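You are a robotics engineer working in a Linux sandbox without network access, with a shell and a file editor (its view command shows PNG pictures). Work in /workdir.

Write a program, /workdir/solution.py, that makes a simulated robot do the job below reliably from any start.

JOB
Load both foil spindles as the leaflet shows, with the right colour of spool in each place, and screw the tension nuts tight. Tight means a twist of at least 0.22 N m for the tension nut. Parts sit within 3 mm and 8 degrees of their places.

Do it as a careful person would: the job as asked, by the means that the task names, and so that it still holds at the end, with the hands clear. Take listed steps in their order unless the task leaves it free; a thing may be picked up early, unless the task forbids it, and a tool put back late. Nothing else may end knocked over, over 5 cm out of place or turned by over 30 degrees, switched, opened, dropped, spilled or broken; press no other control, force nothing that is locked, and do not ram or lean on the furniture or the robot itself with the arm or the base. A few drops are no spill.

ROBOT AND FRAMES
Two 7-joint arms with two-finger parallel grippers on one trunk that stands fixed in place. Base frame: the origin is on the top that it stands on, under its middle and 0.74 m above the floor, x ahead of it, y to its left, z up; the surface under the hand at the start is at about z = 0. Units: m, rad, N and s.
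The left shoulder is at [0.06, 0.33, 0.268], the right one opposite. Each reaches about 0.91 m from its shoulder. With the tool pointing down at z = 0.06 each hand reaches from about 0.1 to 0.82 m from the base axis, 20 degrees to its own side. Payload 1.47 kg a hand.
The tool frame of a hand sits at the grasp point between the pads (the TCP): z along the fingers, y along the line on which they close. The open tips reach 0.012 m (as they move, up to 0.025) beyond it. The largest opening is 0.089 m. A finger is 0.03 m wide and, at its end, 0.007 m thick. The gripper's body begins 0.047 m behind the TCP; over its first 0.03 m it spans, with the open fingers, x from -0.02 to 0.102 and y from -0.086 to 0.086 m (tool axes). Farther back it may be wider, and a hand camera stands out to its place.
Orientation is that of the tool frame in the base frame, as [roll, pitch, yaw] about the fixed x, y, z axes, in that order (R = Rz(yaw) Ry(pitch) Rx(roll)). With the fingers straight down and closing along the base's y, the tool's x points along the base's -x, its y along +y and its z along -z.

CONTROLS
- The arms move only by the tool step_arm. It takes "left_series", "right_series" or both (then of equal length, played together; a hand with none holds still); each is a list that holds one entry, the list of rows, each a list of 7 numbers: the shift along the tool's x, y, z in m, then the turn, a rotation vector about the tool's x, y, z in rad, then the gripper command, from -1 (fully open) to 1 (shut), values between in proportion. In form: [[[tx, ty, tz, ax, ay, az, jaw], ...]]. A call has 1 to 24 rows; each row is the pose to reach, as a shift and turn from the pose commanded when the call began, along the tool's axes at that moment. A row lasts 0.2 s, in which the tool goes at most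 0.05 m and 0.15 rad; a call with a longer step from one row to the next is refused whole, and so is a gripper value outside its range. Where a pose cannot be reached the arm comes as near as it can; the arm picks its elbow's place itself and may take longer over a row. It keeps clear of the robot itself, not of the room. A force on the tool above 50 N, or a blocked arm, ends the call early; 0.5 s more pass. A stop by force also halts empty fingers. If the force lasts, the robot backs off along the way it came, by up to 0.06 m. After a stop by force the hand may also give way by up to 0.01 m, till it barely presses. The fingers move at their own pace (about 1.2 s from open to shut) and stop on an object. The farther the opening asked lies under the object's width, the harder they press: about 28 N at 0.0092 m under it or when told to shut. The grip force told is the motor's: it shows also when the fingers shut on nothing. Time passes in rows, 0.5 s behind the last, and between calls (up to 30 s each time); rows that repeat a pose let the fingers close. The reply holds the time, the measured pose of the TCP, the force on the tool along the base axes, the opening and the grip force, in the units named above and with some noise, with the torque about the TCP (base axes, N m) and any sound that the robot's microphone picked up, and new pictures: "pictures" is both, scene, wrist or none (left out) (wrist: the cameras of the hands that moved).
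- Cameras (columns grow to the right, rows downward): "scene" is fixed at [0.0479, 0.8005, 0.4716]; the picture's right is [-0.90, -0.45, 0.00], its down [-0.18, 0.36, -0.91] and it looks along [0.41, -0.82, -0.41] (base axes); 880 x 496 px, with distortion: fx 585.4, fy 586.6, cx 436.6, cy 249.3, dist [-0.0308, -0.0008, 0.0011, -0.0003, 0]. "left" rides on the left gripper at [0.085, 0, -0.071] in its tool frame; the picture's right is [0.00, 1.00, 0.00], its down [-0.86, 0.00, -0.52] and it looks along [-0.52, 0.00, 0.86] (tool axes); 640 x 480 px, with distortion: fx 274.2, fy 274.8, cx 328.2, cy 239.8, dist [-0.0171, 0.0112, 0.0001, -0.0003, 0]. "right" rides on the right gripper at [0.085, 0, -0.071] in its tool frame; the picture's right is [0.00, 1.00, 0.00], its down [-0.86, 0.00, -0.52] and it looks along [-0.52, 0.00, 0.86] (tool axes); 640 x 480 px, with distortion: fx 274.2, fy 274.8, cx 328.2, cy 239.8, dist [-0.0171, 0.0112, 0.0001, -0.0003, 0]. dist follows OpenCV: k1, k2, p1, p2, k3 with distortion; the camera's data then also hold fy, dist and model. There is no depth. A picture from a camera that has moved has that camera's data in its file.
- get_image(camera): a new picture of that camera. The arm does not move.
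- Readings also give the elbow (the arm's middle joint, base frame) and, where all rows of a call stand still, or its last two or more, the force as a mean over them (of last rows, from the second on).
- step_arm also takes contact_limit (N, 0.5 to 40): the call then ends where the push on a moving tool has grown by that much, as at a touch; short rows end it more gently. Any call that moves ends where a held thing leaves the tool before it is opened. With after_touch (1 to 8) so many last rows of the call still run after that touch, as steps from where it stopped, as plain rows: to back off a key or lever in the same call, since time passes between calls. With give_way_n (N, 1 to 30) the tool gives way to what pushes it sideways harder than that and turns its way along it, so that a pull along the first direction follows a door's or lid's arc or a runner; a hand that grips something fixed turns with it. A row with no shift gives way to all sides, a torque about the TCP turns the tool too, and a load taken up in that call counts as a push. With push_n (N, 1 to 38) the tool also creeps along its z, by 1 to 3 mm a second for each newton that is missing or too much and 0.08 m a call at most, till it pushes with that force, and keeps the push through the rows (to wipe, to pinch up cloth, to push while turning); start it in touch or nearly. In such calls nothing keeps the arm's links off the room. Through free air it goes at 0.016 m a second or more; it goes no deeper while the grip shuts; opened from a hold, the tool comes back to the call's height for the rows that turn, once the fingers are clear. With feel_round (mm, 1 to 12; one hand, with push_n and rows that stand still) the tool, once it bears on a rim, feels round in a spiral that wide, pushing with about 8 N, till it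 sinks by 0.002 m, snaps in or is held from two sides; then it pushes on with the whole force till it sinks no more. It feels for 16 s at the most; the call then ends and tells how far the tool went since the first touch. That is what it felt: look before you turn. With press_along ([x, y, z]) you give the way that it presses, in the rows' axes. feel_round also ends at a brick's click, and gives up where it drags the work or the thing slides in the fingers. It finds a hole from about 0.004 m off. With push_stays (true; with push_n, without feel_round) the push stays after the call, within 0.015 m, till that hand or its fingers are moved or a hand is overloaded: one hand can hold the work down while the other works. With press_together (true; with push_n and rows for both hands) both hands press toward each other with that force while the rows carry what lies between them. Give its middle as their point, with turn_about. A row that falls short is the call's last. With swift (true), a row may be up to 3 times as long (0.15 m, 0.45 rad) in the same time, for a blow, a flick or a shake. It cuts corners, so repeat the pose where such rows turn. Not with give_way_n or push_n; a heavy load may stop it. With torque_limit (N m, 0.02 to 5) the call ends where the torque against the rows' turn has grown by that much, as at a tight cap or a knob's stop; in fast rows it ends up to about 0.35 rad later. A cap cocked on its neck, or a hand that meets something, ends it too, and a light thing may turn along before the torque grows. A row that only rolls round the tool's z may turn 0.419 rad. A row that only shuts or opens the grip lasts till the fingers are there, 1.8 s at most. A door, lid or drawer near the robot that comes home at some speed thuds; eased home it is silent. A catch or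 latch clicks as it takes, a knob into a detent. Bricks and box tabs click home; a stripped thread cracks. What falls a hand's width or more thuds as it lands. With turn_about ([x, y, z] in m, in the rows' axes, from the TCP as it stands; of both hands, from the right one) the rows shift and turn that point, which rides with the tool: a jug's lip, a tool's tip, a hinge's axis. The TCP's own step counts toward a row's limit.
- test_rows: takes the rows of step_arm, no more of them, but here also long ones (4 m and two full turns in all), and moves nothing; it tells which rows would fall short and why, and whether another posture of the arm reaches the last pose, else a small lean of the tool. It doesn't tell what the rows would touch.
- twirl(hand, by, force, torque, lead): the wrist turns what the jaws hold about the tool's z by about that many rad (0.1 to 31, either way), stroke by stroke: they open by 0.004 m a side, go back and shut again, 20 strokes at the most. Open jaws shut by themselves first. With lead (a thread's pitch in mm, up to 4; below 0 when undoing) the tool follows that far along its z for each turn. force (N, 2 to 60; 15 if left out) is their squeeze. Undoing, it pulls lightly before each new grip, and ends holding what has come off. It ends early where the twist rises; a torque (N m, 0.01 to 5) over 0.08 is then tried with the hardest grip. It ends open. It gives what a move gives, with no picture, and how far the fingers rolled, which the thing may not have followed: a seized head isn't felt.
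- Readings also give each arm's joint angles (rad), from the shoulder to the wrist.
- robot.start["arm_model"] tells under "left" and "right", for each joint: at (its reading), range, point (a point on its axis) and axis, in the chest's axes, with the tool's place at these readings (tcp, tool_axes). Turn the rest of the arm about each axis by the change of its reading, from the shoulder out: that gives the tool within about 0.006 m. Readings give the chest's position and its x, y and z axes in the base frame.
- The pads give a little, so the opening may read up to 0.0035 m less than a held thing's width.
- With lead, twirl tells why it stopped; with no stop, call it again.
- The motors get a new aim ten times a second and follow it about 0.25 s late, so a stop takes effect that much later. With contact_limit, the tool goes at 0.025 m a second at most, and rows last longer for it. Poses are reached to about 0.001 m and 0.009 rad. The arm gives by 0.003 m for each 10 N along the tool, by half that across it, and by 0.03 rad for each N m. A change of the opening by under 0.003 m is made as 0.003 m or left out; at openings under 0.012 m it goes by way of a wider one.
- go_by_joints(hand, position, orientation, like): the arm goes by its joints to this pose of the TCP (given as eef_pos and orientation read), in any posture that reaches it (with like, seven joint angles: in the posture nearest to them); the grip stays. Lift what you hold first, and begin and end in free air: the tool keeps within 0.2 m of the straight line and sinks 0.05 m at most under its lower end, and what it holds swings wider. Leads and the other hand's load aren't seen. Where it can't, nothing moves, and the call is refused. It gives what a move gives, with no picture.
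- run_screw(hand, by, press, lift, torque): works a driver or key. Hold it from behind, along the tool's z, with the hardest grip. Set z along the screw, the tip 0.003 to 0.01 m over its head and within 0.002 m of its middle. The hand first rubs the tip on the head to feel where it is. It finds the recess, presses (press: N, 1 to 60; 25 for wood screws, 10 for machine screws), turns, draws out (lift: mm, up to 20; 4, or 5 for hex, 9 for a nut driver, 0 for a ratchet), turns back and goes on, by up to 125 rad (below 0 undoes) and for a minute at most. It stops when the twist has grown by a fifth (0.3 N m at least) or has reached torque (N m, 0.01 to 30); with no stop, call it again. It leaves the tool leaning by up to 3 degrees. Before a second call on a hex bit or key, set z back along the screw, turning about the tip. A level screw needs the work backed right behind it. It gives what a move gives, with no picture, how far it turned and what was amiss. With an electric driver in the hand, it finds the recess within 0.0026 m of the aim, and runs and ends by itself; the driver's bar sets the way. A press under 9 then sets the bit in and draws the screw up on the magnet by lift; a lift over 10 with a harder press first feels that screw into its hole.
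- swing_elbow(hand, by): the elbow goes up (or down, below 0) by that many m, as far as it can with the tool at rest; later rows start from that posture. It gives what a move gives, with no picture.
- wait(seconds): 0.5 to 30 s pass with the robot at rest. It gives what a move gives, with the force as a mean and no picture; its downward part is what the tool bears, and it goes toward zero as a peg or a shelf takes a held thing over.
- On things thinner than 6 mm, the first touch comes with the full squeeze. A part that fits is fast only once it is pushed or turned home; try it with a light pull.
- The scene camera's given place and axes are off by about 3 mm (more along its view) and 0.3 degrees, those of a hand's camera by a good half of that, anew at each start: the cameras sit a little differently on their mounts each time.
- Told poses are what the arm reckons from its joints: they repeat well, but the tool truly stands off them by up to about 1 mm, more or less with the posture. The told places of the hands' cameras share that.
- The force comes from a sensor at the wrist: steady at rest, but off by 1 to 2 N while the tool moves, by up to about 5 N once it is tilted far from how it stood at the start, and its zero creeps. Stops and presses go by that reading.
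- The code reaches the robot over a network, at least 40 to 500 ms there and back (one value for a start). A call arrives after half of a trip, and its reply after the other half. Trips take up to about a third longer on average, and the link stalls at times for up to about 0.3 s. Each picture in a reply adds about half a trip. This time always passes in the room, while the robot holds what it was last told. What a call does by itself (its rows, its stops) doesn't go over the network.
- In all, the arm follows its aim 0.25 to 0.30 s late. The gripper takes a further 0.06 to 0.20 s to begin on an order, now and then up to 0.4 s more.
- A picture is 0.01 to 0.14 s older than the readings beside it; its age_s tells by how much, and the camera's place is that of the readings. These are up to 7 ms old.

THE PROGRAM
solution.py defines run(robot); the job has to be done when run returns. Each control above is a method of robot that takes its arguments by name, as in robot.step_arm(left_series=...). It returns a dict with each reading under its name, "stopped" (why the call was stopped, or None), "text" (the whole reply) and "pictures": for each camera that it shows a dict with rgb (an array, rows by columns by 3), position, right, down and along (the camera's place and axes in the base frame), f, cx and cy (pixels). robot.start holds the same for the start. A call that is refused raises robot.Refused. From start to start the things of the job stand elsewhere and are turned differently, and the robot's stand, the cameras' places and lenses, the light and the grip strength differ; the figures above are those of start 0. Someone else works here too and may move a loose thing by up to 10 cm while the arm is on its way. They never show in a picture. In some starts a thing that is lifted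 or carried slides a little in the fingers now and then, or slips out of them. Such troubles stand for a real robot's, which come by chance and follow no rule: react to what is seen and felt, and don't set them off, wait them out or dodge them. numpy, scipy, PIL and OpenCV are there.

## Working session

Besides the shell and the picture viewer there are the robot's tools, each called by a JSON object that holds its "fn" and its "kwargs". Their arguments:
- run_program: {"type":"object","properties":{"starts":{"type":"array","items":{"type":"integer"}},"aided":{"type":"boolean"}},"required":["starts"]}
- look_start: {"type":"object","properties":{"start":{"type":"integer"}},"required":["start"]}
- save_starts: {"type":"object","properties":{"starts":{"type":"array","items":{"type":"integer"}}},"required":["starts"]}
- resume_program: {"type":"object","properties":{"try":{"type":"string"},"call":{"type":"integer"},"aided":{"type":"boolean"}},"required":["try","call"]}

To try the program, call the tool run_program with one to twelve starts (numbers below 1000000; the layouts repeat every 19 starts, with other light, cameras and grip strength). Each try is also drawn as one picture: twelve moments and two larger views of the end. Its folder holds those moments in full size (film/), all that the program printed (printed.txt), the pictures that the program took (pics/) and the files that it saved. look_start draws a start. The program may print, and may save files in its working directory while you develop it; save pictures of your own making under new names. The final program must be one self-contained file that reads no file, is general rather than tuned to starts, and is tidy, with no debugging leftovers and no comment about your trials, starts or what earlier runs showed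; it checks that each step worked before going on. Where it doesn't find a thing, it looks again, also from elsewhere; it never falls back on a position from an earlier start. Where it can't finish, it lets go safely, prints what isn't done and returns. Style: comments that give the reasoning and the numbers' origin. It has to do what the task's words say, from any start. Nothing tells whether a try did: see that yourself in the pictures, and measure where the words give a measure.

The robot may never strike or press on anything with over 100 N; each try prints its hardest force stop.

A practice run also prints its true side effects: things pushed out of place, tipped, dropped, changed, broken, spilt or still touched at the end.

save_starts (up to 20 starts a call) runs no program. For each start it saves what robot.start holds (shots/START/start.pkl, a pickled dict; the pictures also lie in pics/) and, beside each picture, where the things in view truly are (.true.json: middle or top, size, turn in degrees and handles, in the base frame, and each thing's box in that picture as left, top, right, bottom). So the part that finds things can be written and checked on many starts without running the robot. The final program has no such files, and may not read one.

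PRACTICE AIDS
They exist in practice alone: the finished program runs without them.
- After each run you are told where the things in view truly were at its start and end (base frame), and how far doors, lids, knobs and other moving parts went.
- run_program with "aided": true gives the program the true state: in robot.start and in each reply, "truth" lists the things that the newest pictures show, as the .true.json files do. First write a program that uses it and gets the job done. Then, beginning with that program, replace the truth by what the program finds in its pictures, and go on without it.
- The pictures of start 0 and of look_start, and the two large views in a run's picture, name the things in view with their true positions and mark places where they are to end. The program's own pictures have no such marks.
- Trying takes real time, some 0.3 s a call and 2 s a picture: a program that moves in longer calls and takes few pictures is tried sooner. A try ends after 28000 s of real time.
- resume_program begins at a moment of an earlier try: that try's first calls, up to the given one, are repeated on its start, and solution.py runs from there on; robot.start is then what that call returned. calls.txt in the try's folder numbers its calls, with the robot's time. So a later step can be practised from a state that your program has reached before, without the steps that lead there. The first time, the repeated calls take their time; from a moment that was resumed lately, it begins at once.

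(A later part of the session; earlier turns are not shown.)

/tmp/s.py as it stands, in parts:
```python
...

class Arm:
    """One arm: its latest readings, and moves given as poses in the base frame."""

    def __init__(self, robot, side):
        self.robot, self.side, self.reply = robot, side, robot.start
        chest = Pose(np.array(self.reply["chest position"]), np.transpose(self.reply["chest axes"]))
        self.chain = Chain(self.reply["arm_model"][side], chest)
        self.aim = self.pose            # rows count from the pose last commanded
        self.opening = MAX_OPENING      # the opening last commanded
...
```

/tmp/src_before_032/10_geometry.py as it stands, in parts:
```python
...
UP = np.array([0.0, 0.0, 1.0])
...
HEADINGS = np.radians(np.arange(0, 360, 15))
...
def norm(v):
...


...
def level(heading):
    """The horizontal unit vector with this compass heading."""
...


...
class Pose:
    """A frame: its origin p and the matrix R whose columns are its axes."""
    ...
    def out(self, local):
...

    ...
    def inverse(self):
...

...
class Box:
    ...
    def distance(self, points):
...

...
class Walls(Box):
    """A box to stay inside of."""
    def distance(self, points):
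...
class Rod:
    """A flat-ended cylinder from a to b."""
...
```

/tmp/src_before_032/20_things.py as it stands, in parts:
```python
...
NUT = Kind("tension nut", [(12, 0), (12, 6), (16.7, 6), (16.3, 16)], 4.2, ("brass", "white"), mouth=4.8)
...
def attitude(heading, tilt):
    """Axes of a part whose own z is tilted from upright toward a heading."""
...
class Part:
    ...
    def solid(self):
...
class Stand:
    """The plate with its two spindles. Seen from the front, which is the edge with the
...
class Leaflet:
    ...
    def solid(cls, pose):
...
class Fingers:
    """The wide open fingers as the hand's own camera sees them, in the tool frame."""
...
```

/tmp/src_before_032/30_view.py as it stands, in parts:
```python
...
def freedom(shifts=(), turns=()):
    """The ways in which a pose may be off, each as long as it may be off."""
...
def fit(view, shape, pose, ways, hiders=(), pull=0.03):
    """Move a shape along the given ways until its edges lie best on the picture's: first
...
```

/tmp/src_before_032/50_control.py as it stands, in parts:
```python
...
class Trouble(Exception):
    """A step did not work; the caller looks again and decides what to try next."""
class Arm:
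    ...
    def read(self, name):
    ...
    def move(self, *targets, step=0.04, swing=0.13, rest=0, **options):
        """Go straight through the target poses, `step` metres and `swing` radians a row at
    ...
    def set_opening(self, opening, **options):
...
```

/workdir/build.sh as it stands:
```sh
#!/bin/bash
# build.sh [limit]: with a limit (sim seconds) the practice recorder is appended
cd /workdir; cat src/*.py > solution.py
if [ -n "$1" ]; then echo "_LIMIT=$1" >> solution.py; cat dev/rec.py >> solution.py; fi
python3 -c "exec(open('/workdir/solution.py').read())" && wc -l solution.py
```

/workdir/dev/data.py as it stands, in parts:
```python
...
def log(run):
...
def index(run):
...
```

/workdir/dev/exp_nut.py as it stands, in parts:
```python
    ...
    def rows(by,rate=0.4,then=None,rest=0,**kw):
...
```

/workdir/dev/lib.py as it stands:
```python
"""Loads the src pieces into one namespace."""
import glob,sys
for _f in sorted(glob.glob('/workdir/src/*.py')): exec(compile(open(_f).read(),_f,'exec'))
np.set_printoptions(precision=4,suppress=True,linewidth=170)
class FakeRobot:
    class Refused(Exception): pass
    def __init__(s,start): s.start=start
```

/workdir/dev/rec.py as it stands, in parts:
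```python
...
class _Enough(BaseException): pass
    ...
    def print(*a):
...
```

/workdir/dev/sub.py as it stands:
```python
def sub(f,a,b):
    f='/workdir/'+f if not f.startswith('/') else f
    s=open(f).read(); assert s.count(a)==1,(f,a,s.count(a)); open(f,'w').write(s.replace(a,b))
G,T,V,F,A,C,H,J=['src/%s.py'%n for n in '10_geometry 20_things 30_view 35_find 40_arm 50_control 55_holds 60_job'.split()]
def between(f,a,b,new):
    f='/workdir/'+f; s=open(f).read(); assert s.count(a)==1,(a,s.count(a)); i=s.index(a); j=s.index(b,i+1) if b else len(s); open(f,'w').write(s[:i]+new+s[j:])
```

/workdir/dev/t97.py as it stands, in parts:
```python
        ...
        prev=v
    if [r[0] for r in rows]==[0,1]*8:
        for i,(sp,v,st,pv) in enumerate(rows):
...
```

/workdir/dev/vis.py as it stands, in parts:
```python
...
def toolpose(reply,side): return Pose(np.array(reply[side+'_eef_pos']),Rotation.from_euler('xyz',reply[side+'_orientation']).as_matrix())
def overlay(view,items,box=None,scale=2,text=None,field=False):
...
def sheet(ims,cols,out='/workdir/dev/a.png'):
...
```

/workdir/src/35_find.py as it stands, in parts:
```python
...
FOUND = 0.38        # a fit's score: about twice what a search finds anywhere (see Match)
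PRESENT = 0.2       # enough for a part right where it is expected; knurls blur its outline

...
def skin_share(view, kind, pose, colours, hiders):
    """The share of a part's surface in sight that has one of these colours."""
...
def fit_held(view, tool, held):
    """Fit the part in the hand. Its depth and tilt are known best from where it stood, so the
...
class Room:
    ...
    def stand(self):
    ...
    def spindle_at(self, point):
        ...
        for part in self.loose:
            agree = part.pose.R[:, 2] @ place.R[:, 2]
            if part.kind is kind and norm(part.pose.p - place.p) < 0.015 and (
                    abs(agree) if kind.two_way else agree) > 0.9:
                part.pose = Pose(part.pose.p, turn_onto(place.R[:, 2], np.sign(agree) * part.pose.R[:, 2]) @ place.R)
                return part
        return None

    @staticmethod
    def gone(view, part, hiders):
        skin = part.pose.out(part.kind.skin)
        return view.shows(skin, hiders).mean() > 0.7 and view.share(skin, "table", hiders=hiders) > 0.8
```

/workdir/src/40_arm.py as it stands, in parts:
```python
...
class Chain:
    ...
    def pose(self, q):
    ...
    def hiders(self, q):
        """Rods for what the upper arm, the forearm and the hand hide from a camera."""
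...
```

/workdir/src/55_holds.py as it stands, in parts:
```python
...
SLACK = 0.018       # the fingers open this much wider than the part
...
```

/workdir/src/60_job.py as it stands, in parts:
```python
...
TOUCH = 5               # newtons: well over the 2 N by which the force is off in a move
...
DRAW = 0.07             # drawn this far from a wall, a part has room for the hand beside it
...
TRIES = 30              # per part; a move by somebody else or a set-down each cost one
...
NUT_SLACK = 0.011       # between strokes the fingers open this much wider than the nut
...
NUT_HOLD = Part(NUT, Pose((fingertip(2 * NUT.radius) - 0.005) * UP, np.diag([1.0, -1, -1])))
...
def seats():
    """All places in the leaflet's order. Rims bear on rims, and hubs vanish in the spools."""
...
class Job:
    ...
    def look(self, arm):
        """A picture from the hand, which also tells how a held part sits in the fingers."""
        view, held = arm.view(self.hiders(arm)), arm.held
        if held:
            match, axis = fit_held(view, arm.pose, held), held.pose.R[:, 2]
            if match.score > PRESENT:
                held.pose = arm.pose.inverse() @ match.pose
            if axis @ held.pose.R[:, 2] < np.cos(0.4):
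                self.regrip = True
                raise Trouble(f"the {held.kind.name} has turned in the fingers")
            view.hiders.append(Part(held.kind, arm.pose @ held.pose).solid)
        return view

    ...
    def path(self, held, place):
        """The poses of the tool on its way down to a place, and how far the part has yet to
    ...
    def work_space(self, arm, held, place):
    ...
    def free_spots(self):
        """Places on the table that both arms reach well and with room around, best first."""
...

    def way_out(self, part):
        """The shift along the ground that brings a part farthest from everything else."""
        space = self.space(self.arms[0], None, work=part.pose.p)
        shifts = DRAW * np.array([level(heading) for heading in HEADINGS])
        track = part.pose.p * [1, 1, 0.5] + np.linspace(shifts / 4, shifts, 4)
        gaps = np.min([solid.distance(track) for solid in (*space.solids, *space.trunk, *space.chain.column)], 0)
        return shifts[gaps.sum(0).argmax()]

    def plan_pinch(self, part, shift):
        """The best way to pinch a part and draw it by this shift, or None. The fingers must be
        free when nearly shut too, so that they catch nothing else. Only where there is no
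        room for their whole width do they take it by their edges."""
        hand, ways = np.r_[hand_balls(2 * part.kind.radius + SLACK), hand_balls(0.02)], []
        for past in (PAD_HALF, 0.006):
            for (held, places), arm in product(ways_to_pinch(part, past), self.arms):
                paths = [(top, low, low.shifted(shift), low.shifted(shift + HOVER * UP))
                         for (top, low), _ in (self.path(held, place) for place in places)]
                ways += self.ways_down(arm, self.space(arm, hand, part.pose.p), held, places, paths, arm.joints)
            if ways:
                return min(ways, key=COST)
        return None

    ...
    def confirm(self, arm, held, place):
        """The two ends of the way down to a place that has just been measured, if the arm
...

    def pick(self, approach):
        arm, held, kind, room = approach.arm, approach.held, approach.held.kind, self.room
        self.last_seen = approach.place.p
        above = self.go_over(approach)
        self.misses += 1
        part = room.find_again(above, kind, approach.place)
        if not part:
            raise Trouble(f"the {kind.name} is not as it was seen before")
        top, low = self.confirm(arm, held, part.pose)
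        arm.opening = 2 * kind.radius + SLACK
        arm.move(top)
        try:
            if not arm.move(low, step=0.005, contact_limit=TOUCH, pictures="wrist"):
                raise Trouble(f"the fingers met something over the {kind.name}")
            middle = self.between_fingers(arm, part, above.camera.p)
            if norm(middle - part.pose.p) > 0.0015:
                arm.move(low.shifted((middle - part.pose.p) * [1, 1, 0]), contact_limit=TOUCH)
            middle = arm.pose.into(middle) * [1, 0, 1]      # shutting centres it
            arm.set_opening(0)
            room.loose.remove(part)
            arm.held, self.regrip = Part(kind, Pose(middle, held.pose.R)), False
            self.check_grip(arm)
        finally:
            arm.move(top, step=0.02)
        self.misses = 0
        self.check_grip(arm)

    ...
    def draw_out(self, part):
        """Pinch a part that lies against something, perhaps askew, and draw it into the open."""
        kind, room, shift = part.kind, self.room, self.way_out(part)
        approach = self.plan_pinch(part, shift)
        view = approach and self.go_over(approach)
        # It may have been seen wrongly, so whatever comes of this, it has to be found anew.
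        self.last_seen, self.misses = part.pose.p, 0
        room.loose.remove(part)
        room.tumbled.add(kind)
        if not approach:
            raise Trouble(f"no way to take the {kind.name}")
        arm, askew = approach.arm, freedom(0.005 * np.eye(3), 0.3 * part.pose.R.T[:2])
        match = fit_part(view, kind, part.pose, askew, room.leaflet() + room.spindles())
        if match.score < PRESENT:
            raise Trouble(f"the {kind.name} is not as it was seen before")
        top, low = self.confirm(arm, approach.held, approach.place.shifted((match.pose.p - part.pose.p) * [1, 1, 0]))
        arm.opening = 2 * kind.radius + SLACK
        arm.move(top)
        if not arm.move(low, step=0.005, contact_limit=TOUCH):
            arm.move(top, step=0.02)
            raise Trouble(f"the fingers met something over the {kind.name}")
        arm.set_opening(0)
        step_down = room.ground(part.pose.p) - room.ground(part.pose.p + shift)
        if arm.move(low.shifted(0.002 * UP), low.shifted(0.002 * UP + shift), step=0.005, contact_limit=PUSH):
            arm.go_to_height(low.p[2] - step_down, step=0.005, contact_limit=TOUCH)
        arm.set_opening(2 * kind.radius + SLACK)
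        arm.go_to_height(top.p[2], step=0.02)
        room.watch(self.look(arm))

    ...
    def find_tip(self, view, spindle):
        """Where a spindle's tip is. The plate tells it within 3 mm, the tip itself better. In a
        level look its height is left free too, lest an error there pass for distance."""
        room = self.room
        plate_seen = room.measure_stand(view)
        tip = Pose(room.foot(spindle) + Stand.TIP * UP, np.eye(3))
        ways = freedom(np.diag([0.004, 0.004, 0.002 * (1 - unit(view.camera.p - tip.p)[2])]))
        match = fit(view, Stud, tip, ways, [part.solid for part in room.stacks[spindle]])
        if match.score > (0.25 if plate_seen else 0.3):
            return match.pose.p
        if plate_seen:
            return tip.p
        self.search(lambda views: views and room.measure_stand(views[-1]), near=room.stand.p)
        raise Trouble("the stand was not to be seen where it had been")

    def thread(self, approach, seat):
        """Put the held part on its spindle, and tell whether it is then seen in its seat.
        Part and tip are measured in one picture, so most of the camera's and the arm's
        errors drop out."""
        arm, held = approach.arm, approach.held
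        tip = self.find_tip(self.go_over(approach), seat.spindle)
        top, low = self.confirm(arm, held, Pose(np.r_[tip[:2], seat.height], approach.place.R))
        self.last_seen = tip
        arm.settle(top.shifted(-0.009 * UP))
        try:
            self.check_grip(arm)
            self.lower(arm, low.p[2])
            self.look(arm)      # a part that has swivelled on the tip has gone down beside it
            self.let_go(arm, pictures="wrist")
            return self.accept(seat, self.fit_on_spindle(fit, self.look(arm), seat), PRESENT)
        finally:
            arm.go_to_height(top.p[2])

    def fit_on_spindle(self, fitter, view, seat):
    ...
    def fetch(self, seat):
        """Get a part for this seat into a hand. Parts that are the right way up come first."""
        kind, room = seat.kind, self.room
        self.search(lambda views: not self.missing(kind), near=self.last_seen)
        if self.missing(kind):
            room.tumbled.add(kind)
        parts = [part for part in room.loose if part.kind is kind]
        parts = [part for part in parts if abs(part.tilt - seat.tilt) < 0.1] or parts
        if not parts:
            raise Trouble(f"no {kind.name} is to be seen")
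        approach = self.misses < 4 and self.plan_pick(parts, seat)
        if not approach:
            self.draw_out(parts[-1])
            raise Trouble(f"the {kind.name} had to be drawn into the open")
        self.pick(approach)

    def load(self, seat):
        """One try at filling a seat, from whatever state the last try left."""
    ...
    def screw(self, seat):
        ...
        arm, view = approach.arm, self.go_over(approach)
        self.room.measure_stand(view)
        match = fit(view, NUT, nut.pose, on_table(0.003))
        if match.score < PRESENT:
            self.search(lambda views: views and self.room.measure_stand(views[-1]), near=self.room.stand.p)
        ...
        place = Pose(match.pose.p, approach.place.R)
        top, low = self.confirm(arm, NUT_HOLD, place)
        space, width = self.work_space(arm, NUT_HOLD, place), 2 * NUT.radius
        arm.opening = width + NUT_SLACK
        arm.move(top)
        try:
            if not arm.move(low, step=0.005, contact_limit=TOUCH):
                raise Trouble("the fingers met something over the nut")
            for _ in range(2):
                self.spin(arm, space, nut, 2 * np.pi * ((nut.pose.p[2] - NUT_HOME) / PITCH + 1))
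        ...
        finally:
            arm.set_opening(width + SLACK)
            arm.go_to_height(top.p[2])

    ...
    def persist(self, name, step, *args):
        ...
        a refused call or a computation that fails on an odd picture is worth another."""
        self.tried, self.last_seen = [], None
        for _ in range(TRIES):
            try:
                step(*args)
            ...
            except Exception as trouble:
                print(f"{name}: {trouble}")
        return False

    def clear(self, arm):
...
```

```bash
cd /workdir/dev; python3 - <<'E'
s=open('t97.py').read()
s=s.replace("if k<9:","if k<6 or not stand.pose:")
s=s[:s.index("    if [r[0] for r in rows]==")]+'''    idx=[]; i=0
    for r in rows:
        if r[0]!=i%2: i+=1
        idx.append(i); i+=1
    if i==16:
        for i,(sp,v,st,pv) in zip(idx,rows):
            for w in (v,pv): w.rgb=None; w.fields={}; w.masks={}; w.arms=None; w.__dict__.pop('tones',0); w.__dict__.pop('colour',0)
            out.append((run,i,v,st,pv))
    else: print(run,[r[0] for r in rows])
pickle.dump(out,open(f'/tmp/rel{sys.argv[1]}.pkl','wb')); print(len(out))
'''
open('t97.py','w').write(s)
E
(timeout 570 python3 t97.py 0 > /tmp/o0 2>&1 &) ; timeout 570 python3 t97.py 1 > /tmp/o1 2>&1; sleep 10; cat /tmp/o0 /tmp/o1
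cat > t98.py <<'E'
import os; os.environ['OMP_NUM_THREADS']='1'
from nolog import *
import copy
S=list(seats()); rows=[]
for run,i,v0,st,pv in pickle.load(open(f'/tmp/rel{sys.argv[1]}.pkl','rb')):
    v=copy.copy(v0); v.fields={}; v.masks={}; v.rgb=np.float32(cv2.imread(f'{run}/pics/{v.name}.png')[...,::-1]); seat=S[i]; kind=seat.kind
    v.hiders=Fingers.hiders(v.tool,2*kind.radius+SLACK); foot0=st.out(Stand.FEET[seat.spindle]); fwd=-np.cross(v.tool.R[:,1],UP)
    r=[i,np.degrees(np.arcsin(v.tool.R[2,0]))]
    for d,dz in ((0,0),(0,0.026),(0,-0.012),(kind.radius+0.006,0),(-kind.radius-0.006,0),(0.06,0)):
        foot=foot0+d*fwd; rod=[Rod(foot, foot + Stand.TIP * UP, Stand.SHAFT)]
        m=fit(v,kind,Pose(foot+(seat.height+dz)*UP,attitude(0,seat.tilt)),freedom(np.diag([0.002,0.002,0.012])),rod)
        r+=[m.score,1000*(m.pose.p[2]-seat.height-dz),skin_share(v,kind,m.pose,kind.colours,rod),1000*norm((m.pose.p-foot)[:2])]
    rows.append(r)
pickle.dump(rows,open(f'/tmp/r{sys.argv[1]}.pkl','wb'))
E
(timeout 400 python3 t98.py 0 > /tmp/o0 2>&1 &) ; timeout 400 python3 t98.py 1 > /tmp/o1 2>&1; sleep 15; cat /tmp/o0 /tmp/o1
cat > t99.py <<'E'
from lib import *
import pickle
np.set_printoptions(precision=2,suppress=True,linewidth=200)
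R=np.array(pickle.load(open('/tmp/r0.pkl','rb'))+pickle.load(open('/tmp/r1.pkl','rb'))); S=list(seats())
for i in range(16):
    r=R[R[:,0]==i]; acc=lambda c,t:int(((r[:,c]>t)&(abs(r[:,c+1])<9)).sum())
    print(S[i].kind.name.ljust(14),len(r),'score',np.percentile(r[:,2],[0,10,50]),'dz',np.percentile(r[:,3],[0,50,100]).round(0),'col',np.percentile(r[:,4],[0,10,50]),'xy %.1f'%r[:,5].max(),'| acc .2',[acc(c,.2) for c in range(2,26,4)],'.38',[acc(c,.38) for c in range(2,26,4)])
E
python3 t99.py
```

```text
253
263
brake disc     30 score [0.   0.6  0.69] dz [-2.  0.  1.] col [0.   0.53 0.89] xy 2.3 | acc .2 [29, 0, 2, 0, 6, 1] .38 [29, 0, 2, 0, 0, 0]
brake disc     33 score [0.11 0.59 0.67] dz [-2.  0.  3.] col [0.23 0.4  0.84] xy 3.1 | acc .2 [32, 0, 1, 4, 7, 2] .38 [32, 0, 0, 0, 0, 0]
end cone       33 score [0.54 0.59 0.62] dz [-2.  2.  4.] col [0.71 0.8  0.87] xy 3.5 | acc .2 [33, 5, 0, 0, 0, 0] .38 [33, 0, 0, 0, 0, 0]
end cone       33 score [0.   0.46 0.57] dz [-3.  2.  3.] col [0.   0.7  0.87] xy 3.6 | acc .2 [31, 1, 3, 0, 1, 1] .38 [31, 0, 1, 0, 0, 0]
gold spool     33 score [0.6  0.67 0.74] dz [-1.  0.  2.] col [0.31 0.44 0.67] xy 2.3 | acc .2 [33, 0, 0, 0, 6, 0] .38 [33, 0, 0, 0, 0, 0]
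blue spool     33 score [0.   0.64 0.71] dz [-1.  0.  2.] col [0.   0.54 0.82] xy 2.8 | acc .2 [32, 0, 0, 0, 4, 0] .38 [32, 0, 0, 0, 0, 0]
double cone    33 score [0.34 0.43 0.54] dz [-1.  0.  1.] col [0.38 0.47 0.76] xy 3.3 | acc .2 [33, 3, 1, 0, 0, 0] .38 [32, 0, 0, 0, 0, 0]
double cone    33 score [0.36 0.52 0.57] dz [-1.  0. 11.] col [0.3  0.44 0.67] xy 2.5 | acc .2 [32, 0, 1, 0, 0, 0] .38 [31, 0, 0, 0, 0, 0]
red spool      33 score [0.69 0.73 0.75] dz [-2. -1.  1.] col [0.71 0.86 1.  ] xy 2.8 | acc .2 [33, 1, 0, 0, 0, 0] .38 [33, 0, 0, 0, 0, 0]
silver spool   33 score [0.7  0.71 0.73] dz [-2.  0.  2.] col [0.54 0.81 1.  ] xy 2.1 | acc .2 [33, 4, 0, 0, 0, 0] .38 [33, 0, 0, 0, 0, 0]
end cone       31 score [0.43 0.47 0.65] dz [-3. -1.  2.] col [0.43 0.74 1.  ] xy 3.1 | acc .2 [31, 1, 5, 0, 1, 0] .38 [31, 0, 4, 0, 0, 0]
end cone       27 score [0.37 0.47 0.6 ] dz [-4. -2.  3.] col [0.61 0.97 1.  ] xy 2.7 | acc .2 [27, 4, 6, 0, 1, 0] .38 [26, 0, 6, 0, 0, 0]
tension spring 33 score [0.64 0.73 0.77] dz [-1.  1.  3.] col [0.83 0.9  0.98] xy 3.2 | acc .2 [33, 13, 1, 0, 0, 0] .38 [33, 1, 1, 0, 0, 0]
tension spring 32 score [0.43 0.67 0.76] dz [-1.  1.  3.] col [0.49 0.89 0.97] xy 3.8 | acc .2 [32, 16, 0, 1, 1, 1] .38 [32, 2, 0, 0, 0, 0]
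tension nut    33 score [0.37 0.42 0.58] dz [-2.  0.  7.] col [0.4  0.68 0.79] xy 3.8 | acc .2 [33, 6, 0, 0, 0, 0] .38 [30, 1, 0, 0, 0, 0]
tension nut    33 score [0.38 0.47 0.56] dz [-2. -0.  2.] col [0.48 0.62 0.83] xy 3.1 | acc .2 [33, 6, 1, 0, 0, 0] .38 [32, 0, 0, 0, 0, 0]
```

```bash
cd /workdir/dev; sed -i 's/0.002,0.002,0.012/0.002,0.002,0.028/' t98.py; sed -i 's/\.38/.33/g' t99.py; (timeout 500 python3 t98.py 0 > /tmp/o0 2>&1 &) ; timeout 500 python3 t98.py 1 > /tmp/o1 2>&1; sleep 15; python3 t99.py; grep -h "not to be seen in its" ../runs/028*/printed.txt ../runs/03[01]*/printed.txt | sort | uniq -c; python3 - <<'E'
from nolog import *
import copy
R=np.array(pickle.load(open('/tmp/r0.pkl','rb'))+pickle.load(open('/tmp/r1.pkl','rb'))); S=list(seats())
D=pickle.load(open('/tmp/rel0.pkl','rb'))+pickle.load(open('/tmp/rel1.pkl','rb')); ims=[]
for r,(run,i,v,st,pv) in zip(R,D):
    if r[2]<0.33 or abs(r[3])>8:
        v.rgb=np.float32(cv2.imread(f'{run}/pics/{v.name}.png')[...,::-1]); s=S[i]
        ims.append(cv2.resize(overlay(v,[(s.kind,Pose(st.out(Stand.FEET[s.spindle])+s.height*UP,attitude(0,s.tilt)))],(160,180,480,480),1,f'{run[-6:]} {v.name} {s.kind.name} {r[2]:.2f} {r[3]:.0f}'),(320,300)))
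sheet(ims[:12],4)
E
```

```text
brake disc     30 score [0.  0.6 0.7] dz [-3.  0.  1.] col [0.   0.54 0.9 ] xy 2.3 | acc .2 [29, 0, 0, 0, 2, 1] .33 [29, 0, 0, 0, 0, 0]
brake disc     33 score [0.11 0.59 0.67] dz [-2.  0.  3.] col [0.23 0.4  0.84] xy 3.1 | acc .2 [32, 0, 0, 4, 6, 1] .33 [32, 0, 0, 1, 1, 0]
end cone       33 score [0.55 0.59 0.63] dz [-2.  2.  4.] col [0.72 0.8  0.86] xy 3.5 | acc .2 [33, 0, 0, 0, 0, 0] .33 [33, 0, 0, 0, 0, 0]
end cone       33 score [0.   0.46 0.57] dz [-3.  2.  4.] col [0.   0.7  0.87] xy 3.7 | acc .2 [31, 0, 1, 0, 0, 1] .33 [31, 0, 1, 0, 0, 0]
gold spool     33 score [0.6  0.67 0.74] dz [-1.  0.  2.] col [0.31 0.44 0.67] xy 2.3 | acc .2 [33, 0, 0, 0, 6, 0] .33 [33, 0, 0, 0, 1, 0]
blue spool     33 score [0.   0.64 0.71] dz [-2.  0.  2.] col [0.   0.54 0.82] xy 2.8 | acc .2 [32, 0, 0, 0, 2, 0] .33 [32, 0, 0, 0, 0, 0]
double cone    33 score [0.34 0.43 0.53] dz [-1.  0.  1.] col [0.38 0.47 0.76] xy 3.3 | acc .2 [33, 0, 0, 1, 0, 0] .33 [33, 0, 0, 0, 0, 0]
double cone    33 score [0.36 0.52 0.57] dz [-1.  0. 10.] col [0.3  0.44 0.67] xy 2.5 | acc .2 [32, 0, 0, 0, 0, 0] .33 [32, 0, 0, 0, 0, 0]
red spool      33 score [0.69 0.73 0.75] dz [-2. -0.  1.] col [0.71 0.86 1.  ] xy 2.8 | acc .2 [33, 0, 0, 0, 0, 0] .33 [33, 0, 0, 0, 0, 0]
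silver spool   33 score [0.7  0.71 0.73] dz [-2. -0.  2.] col [0.54 0.81 1.  ] xy 2.1 | acc .2 [33, 0, 0, 0, 0, 0] .33 [33, 0, 0, 0, 0, 0]
end cone       31 score [0.43 0.47 0.65] dz [-4. -1.  2.] col [0.43 0.74 1.  ] xy 3.1 | acc .2 [31, 0, 3, 0, 1, 0] .33 [31, 0, 3, 0, 0, 0]
end cone       27 score [0.37 0.46 0.61] dz [-4. -1. 13.] col [0.61 0.98 1.  ] xy 2.7 | acc .2 [25, 0, 3, 0, 1, 0] .33 [25, 0, 3, 0, 0, 0]
tension spring 33 score [0.64 0.73 0.77] dz [-0.  1.  3.] col [0.83 0.91 0.98] xy 3.2 | acc .2 [33, 0, 0, 0, 0, 0] .33 [33, 0, 0, 0, 0, 0]
tension spring 32 score [0.43 0.66 0.76] dz [-1.  1.  3.] col [0.49 0.89 0.97] xy 3.8 | acc .2 [32, 0, 0, 1, 1, 0] .33 [32, 0, 0, 0, 0, 0]
tension nut    33 score [0.37 0.42 0.58] dz [-2.  0.  8.] col [0.4  0.69 0.78] xy 3.9 | acc .2 [33, 0, 0, 0, 0, 0] .33 [33, 0, 0, 0, 0, 0]
tension nut    33 score [0.38 0.47 0.56] dz [-2. -0.  2.] col [0.49 0.62 0.82] xy 3.1 | acc .2 [33, 1, 0, 0, 0, 0] .33 [33, 0, 0, 0, 0, 0]
      1 putting the blue spool on the right spindle: the blue spool is not to be seen in its place
      4 putting the brake disc on the left spindle: the brake disc is not to be seen in its place
      1 putting the brake disc on the right spindle: the brake disc is not to be seen in its place
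      1 putting the double cone on the right spindle: the double cone is not to be seen in its place
      2 putting the end cone on the right spindle: the end cone is not to be seen in its place
      1 putting the tension nut on the left spindle: the tension nut is not to be seen in its place
```

View /workdir/dev/a.png

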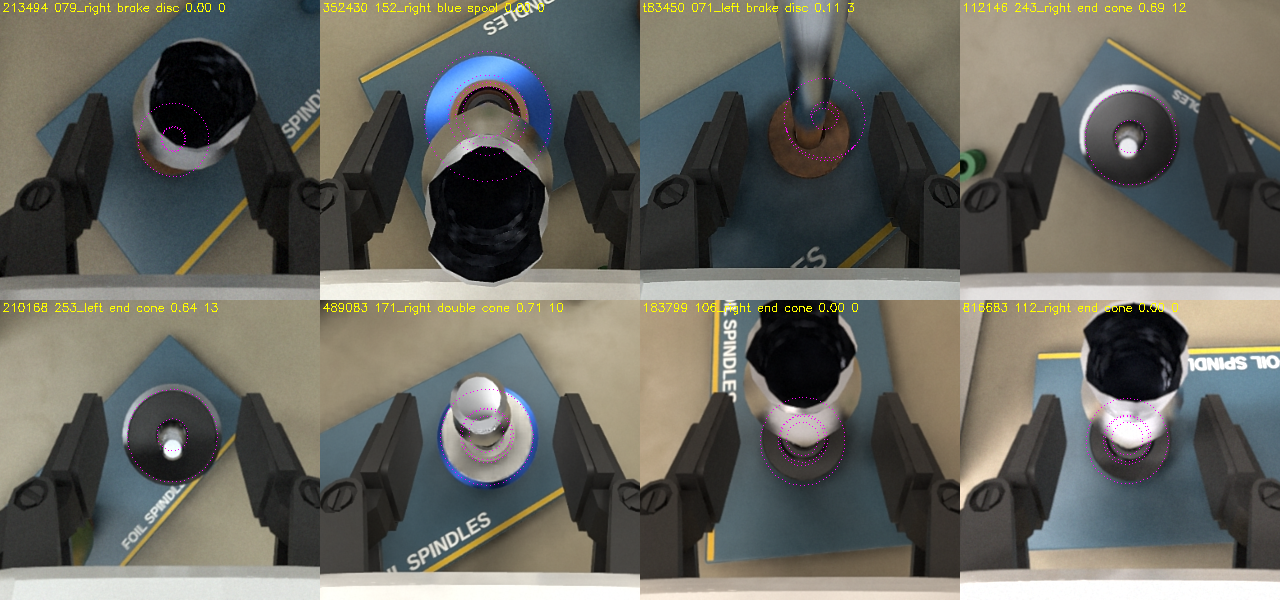

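```bash
cd /workdir/dev; cat > t100.py <<'E'
import os; os.environ['OMP_NUM_THREADS']='1'
from nolog import *
import copy,time
S=list(seats()); n=0; t0=time.time(); low=0
for run,i,v0,st,pv in pickle.load(open(f'/tmp/rel{sys.argv[1]}.pkl','rb')):
    seat=S[i]; kind=seat.kind; foot=st.out(Stand.FEET[seat.spindle])
    held=Part(kind,v0.tool.inverse()@Pose(foot+seat.height*UP,attitude(0,seat.tilt))); held.pose.p[1]=0
    for w in (v0,):
        v=copy.copy(w); v.fields={}; v.masks={}; v.rgb=np.float32(cv2.imread(f'{run}/pics/{v.name}.png')[...,::-1])
        v.hiders=Fingers.hiders(v.tool,2*kind.radius)
        m=fit_held(v,v.tool,held); a=np.degrees(np.arccos(np.clip(m.pose.R[:,2]@(v.tool@held.pose).R[:,2],-1,1))); n+=1; low+=m.score<FOUND
        if a>12 or m.score<0.3: print(run[-6:],v.name,kind.name,'%.2f %.0f seen %.2f'%(m.score,a,m.seen))
print(n,low,time.time()-t0)
E
(timeout 500 python3 t100.py 0 > /tmp/o0 2>&1 &) ; timeout 500 python3 t100.py 1 > /tmp/o1 2>&1; sleep 10; cat /tmp/o0 /tmp/o1
```

```text
213494 079_right brake disc 0.15 0 seen 1.00
213494 156_right end cone 0.23 0 seen 1.00
509197 152_right double cone 0.29 0 seen 0.95
352430 050_left brake disc 0.18 0 seen 1.00
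210168 299_left tension spring 0.56 16 seen 0.77
698640 129_right end cone 0.28 0 seen 1.00
253 52 21.98573637008667
489083 171_right double cone 0.28 0 seen 0.95
721099 320_right end cone 0.29 0 seen 0.92
t91476 115_right end cone 0.30 0 seen 1.00
183799 106_right end cone 0.24 0 seen 0.98
816683 112_right end cone 0.26 0 seen 1.00
263 39 23.84523034095764
```

```bash
cd /workdir/dev && python3 - <<'E'
from sub import *
sub(F,'''PRESENT = 0.2 ''','''SEATED = 0.33       # for a part on a spindle, where the parts under it lend it some edges
PRESENT = 0.2 ''')
sub(J,"self.fit_on_spindle(fit, self.look(arm), seat), PRESENT)","self.fit_on_spindle(fit, self.look(arm), seat), SEATED)")
sub(J,"np.cos(0.4):","np.cos(0.45):")
sub(J,"if match.score > (0.25 if plate_seen else 0.3):","if match.score > (0.25 if plate_seen else 0.3) and room.spindle_at(match.pose.p) == spindle:")
between(J,"    def way_out(","    def plan_pinch",'''    def way_out(self, part):
        """The shift that brings a part farthest from everything else and from the table's
        edges; of several good ones, that toward the best free spot."""
        space, table = self.space(self.arms[0], None, work=part.pose.p), self.room.table.box
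        solids = [Walls(table.pose, table.half), *space.solids, *space.trunk, *space.chain.column]
        shifts = DRAW * np.array([level(heading) for heading in HEADINGS])
        track = part.pose.p * [1, 1, 0.5] + np.linspace(shifts / 4, shifts, 4)
        gaps = np.min([solid.distance(track) for solid in solids], 0).clip(max=DRAW)
        return shifts[np.argmax(gaps.mean(0) - 0.1 * norm(track[-1] - next(self.free_spots())))]

''')
sub(J,'''        approach = self.plan_pinch(part, shift)
''','''        approach = room.spindle_at(part.pose.p) is None and self.plan_pinch(part, shift)
''')
sub(J,'''    def pick(self, approach):''','''    @staticmethod
    def descend(arm, kind, top, low, slack=SLACK):
        """Bring the open fingers down round a part. Where they meet something, or the robot
        keeps the arm from going all the way, they go back up."""
        arm.opening = 2 * kind.radius + slack
        arm.move(top)
        if not arm.move(low, step=0.005, contact_limit=TOUCH) or norm(arm.pose.p - low.p) > 0.004:
            arm.move(top, step=0.02)
            raise Trouble(f"the fingers did not get down to the {kind.name}")

    def pick(self, approach):''')
sub(J,'''        top, low = self.confirm(arm, held, part.pose)
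        arm.opening = 2 * kind.radius + SLACK
        arm.move(top)
        try:
            if not arm.move(low, step=0.005, contact_limit=TOUCH, pictures="wrist"):
                raise Trouble(f"the fingers met something over the {kind.name}")
''','''        top, low = self.confirm(arm, held, part.pose)
        self.descend(arm, kind, top, low)
        try:
''')
sub(J,'''        arm.opening = 2 * kind.radius + SLACK
        arm.move(top)
        if not arm.move(low, step=0.005, contact_limit=TOUCH):
            arm.move(top, step=0.02)
            raise Trouble(f"the fingers met something over the {kind.name}")
        arm.set_opening(0)
''','''        self.descend(arm, kind, top, low)
        arm.set_opening(0)
''')
sub(J,'''        space, width = self.work_space(arm, NUT_HOLD, place), 2 * NUT.radius
        arm.opening = width + NUT_SLACK
        arm.move(top)
        try:
            if not arm.move(low, step=0.005, contact_limit=TOUCH):
                raise Trouble("the fingers met something over the nut")
''','''        space = self.work_space(arm, NUT_HOLD, place)
        self.descend(arm, NUT, top, low, NUT_SLACK)
        try:
''')
sub(J,"            arm.set_opening(width + SLACK)\n","            arm.set_opening(2 * NUT.radius + SLACK)\n")
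sub(C,'''class Arm:''','''class Lost(Trouble):
    """A whole search has not found a part."""


class Arm:''')
sub(J,'raise Trouble(f"no {kind.name} is to be seen")','raise Lost(f"no {kind.name} is to be seen")')
sub(J,'''        self.tried, self.last_seen = [], None
        for _ in range(TRIES):
''','''        self.tried, self.last_seen, tries = [], None, TRIES
        while tries > 0:
''')
sub(J,'''                print(f"{name}: {trouble}")
''','''                print(f"{name}: {trouble}")
                tries -= 5 if isinstance(trouble, Lost) else 1      # a search is many looks
''')
E
python3 - <<'E'
import sys; sys.path.insert(0,'/workdir/dev')
from vis import *
import glob,data
# how far off are unstopped guarded descents?
E=[]
for run in glob.glob('/workdir/runs/035_*')+glob.glob('/workdir/runs/023_*'):
    L=data.log(run)
    for n,(name,kw,r) in enumerate(L):
        if name=='step_arm' and kw.get('contact_limit')==5 and 'refused' not in r and not r['stopped'] and 'refused' not in L[n-1][2]:
            side='left' if 'left_series' in kw else 'right'; rows=kw[side+'_series'][0]
            if len(rows)>5: E.append((norm(toolpose(L[n-1][2],side).out(rows[-1][:3])-toolpose(r,side).p)*1000,'out of reach' in r['text']))
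E=np.array(E); print(np.percentile(E[E[:,1]==0,0],[50,90,99,100]),E[E[:,1]==1,0])
E
awk 'length>120' ../src/*.py
```

```text
[0.6018 0.9843 1.3515 1.8178] [33.58   32.3261 33.2461 34.0852 33.6038 33.7366 33.1349 33.3048 32.7776 32.8016 33.5303 33.4979 34.3268 33.1363 32.8518]
```

```bash
cd /workdir/dev && (timeout 400 python3 dry.py 20 22 26 > /tmp/d1 2>&1 &) ; timeout 400 python3 dry.py 30 36 37; sleep 20; cat /tmp/d1; cd .. && ./build.sh && cp solution.py dev/solution_v036.py && python3 -m pyflakes solution.py 2>/dev/null; python3 - <<'E'
import random,glob
used={int(r.split('start')[-1]) for r in glob.glob('/workdir/runs/*_start*') if r.split('start')[-1].isdigit()}
random.seed(31337); L=list(range(19))*2; random.shuffle(L); S=[random.randrange(1000,52000)*19+l for l in L]; assert not used&set(S); print(S,[s%19 for s in S])
E
```

```text
== 30 11
..... Both spindles are loaded and tight.
lrl r58/1.7 lllllllllrr N2.2r N2.2 | cpu 36 sim 633 calls 305
== 36 17
..... Both spindles are loaded and tight.
ll r40/1.7  l40/2.0 lrr r58/0.9 rrrrrrr N4.8 r40/1.9  N2.4 | cpu 36 sim 631 calls 304
== 37 18
..... Both spindles are loaded and tight.
l r49/2.8 lrrrll l0/0.5 llllll N2.3r N2.2 | cpu 41 sim 650 calls 318
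== 20 1
..... Both spindles are loaded and tight.
r l58/2.9 l l58/3.2 lrl r58/2.4 lll r-30/5.0 lll N2.1r N2.2 | cpu 58 sim 661 calls 311
== 22 3
..... Both spindles are loaded and tight.
 l40/1.6 rlllrllllr r40/2.4 rrr N5.1r N2.4 | cpu 38 sim 645 calls 311
2070 solution.py
[455674, 90249, 925895, 553710, 252093, 564840, 468868, 899110, 927361, 513263, 115301, 653785, 648776, 135368, 508960, 612794, 853426, 314227, 601460, 977370, 20262, 177899, 822206, 320933, 90827, 23127, 82838, 678470, 929475, 334341, 253874, 221883, 752525, 68261, 310596, 434549, 845548, 353584] [16, 18, 6, 12, 1, 8, 5, 11, 9, 16, 9, 14, 2, 12, 7, 6, 3, 5, 15, 10, 8, 2, 0, 4, 7, 4, 17, 18, 14, 17, 15, 1, 11, 13, 3, 0, 10, 13]
```

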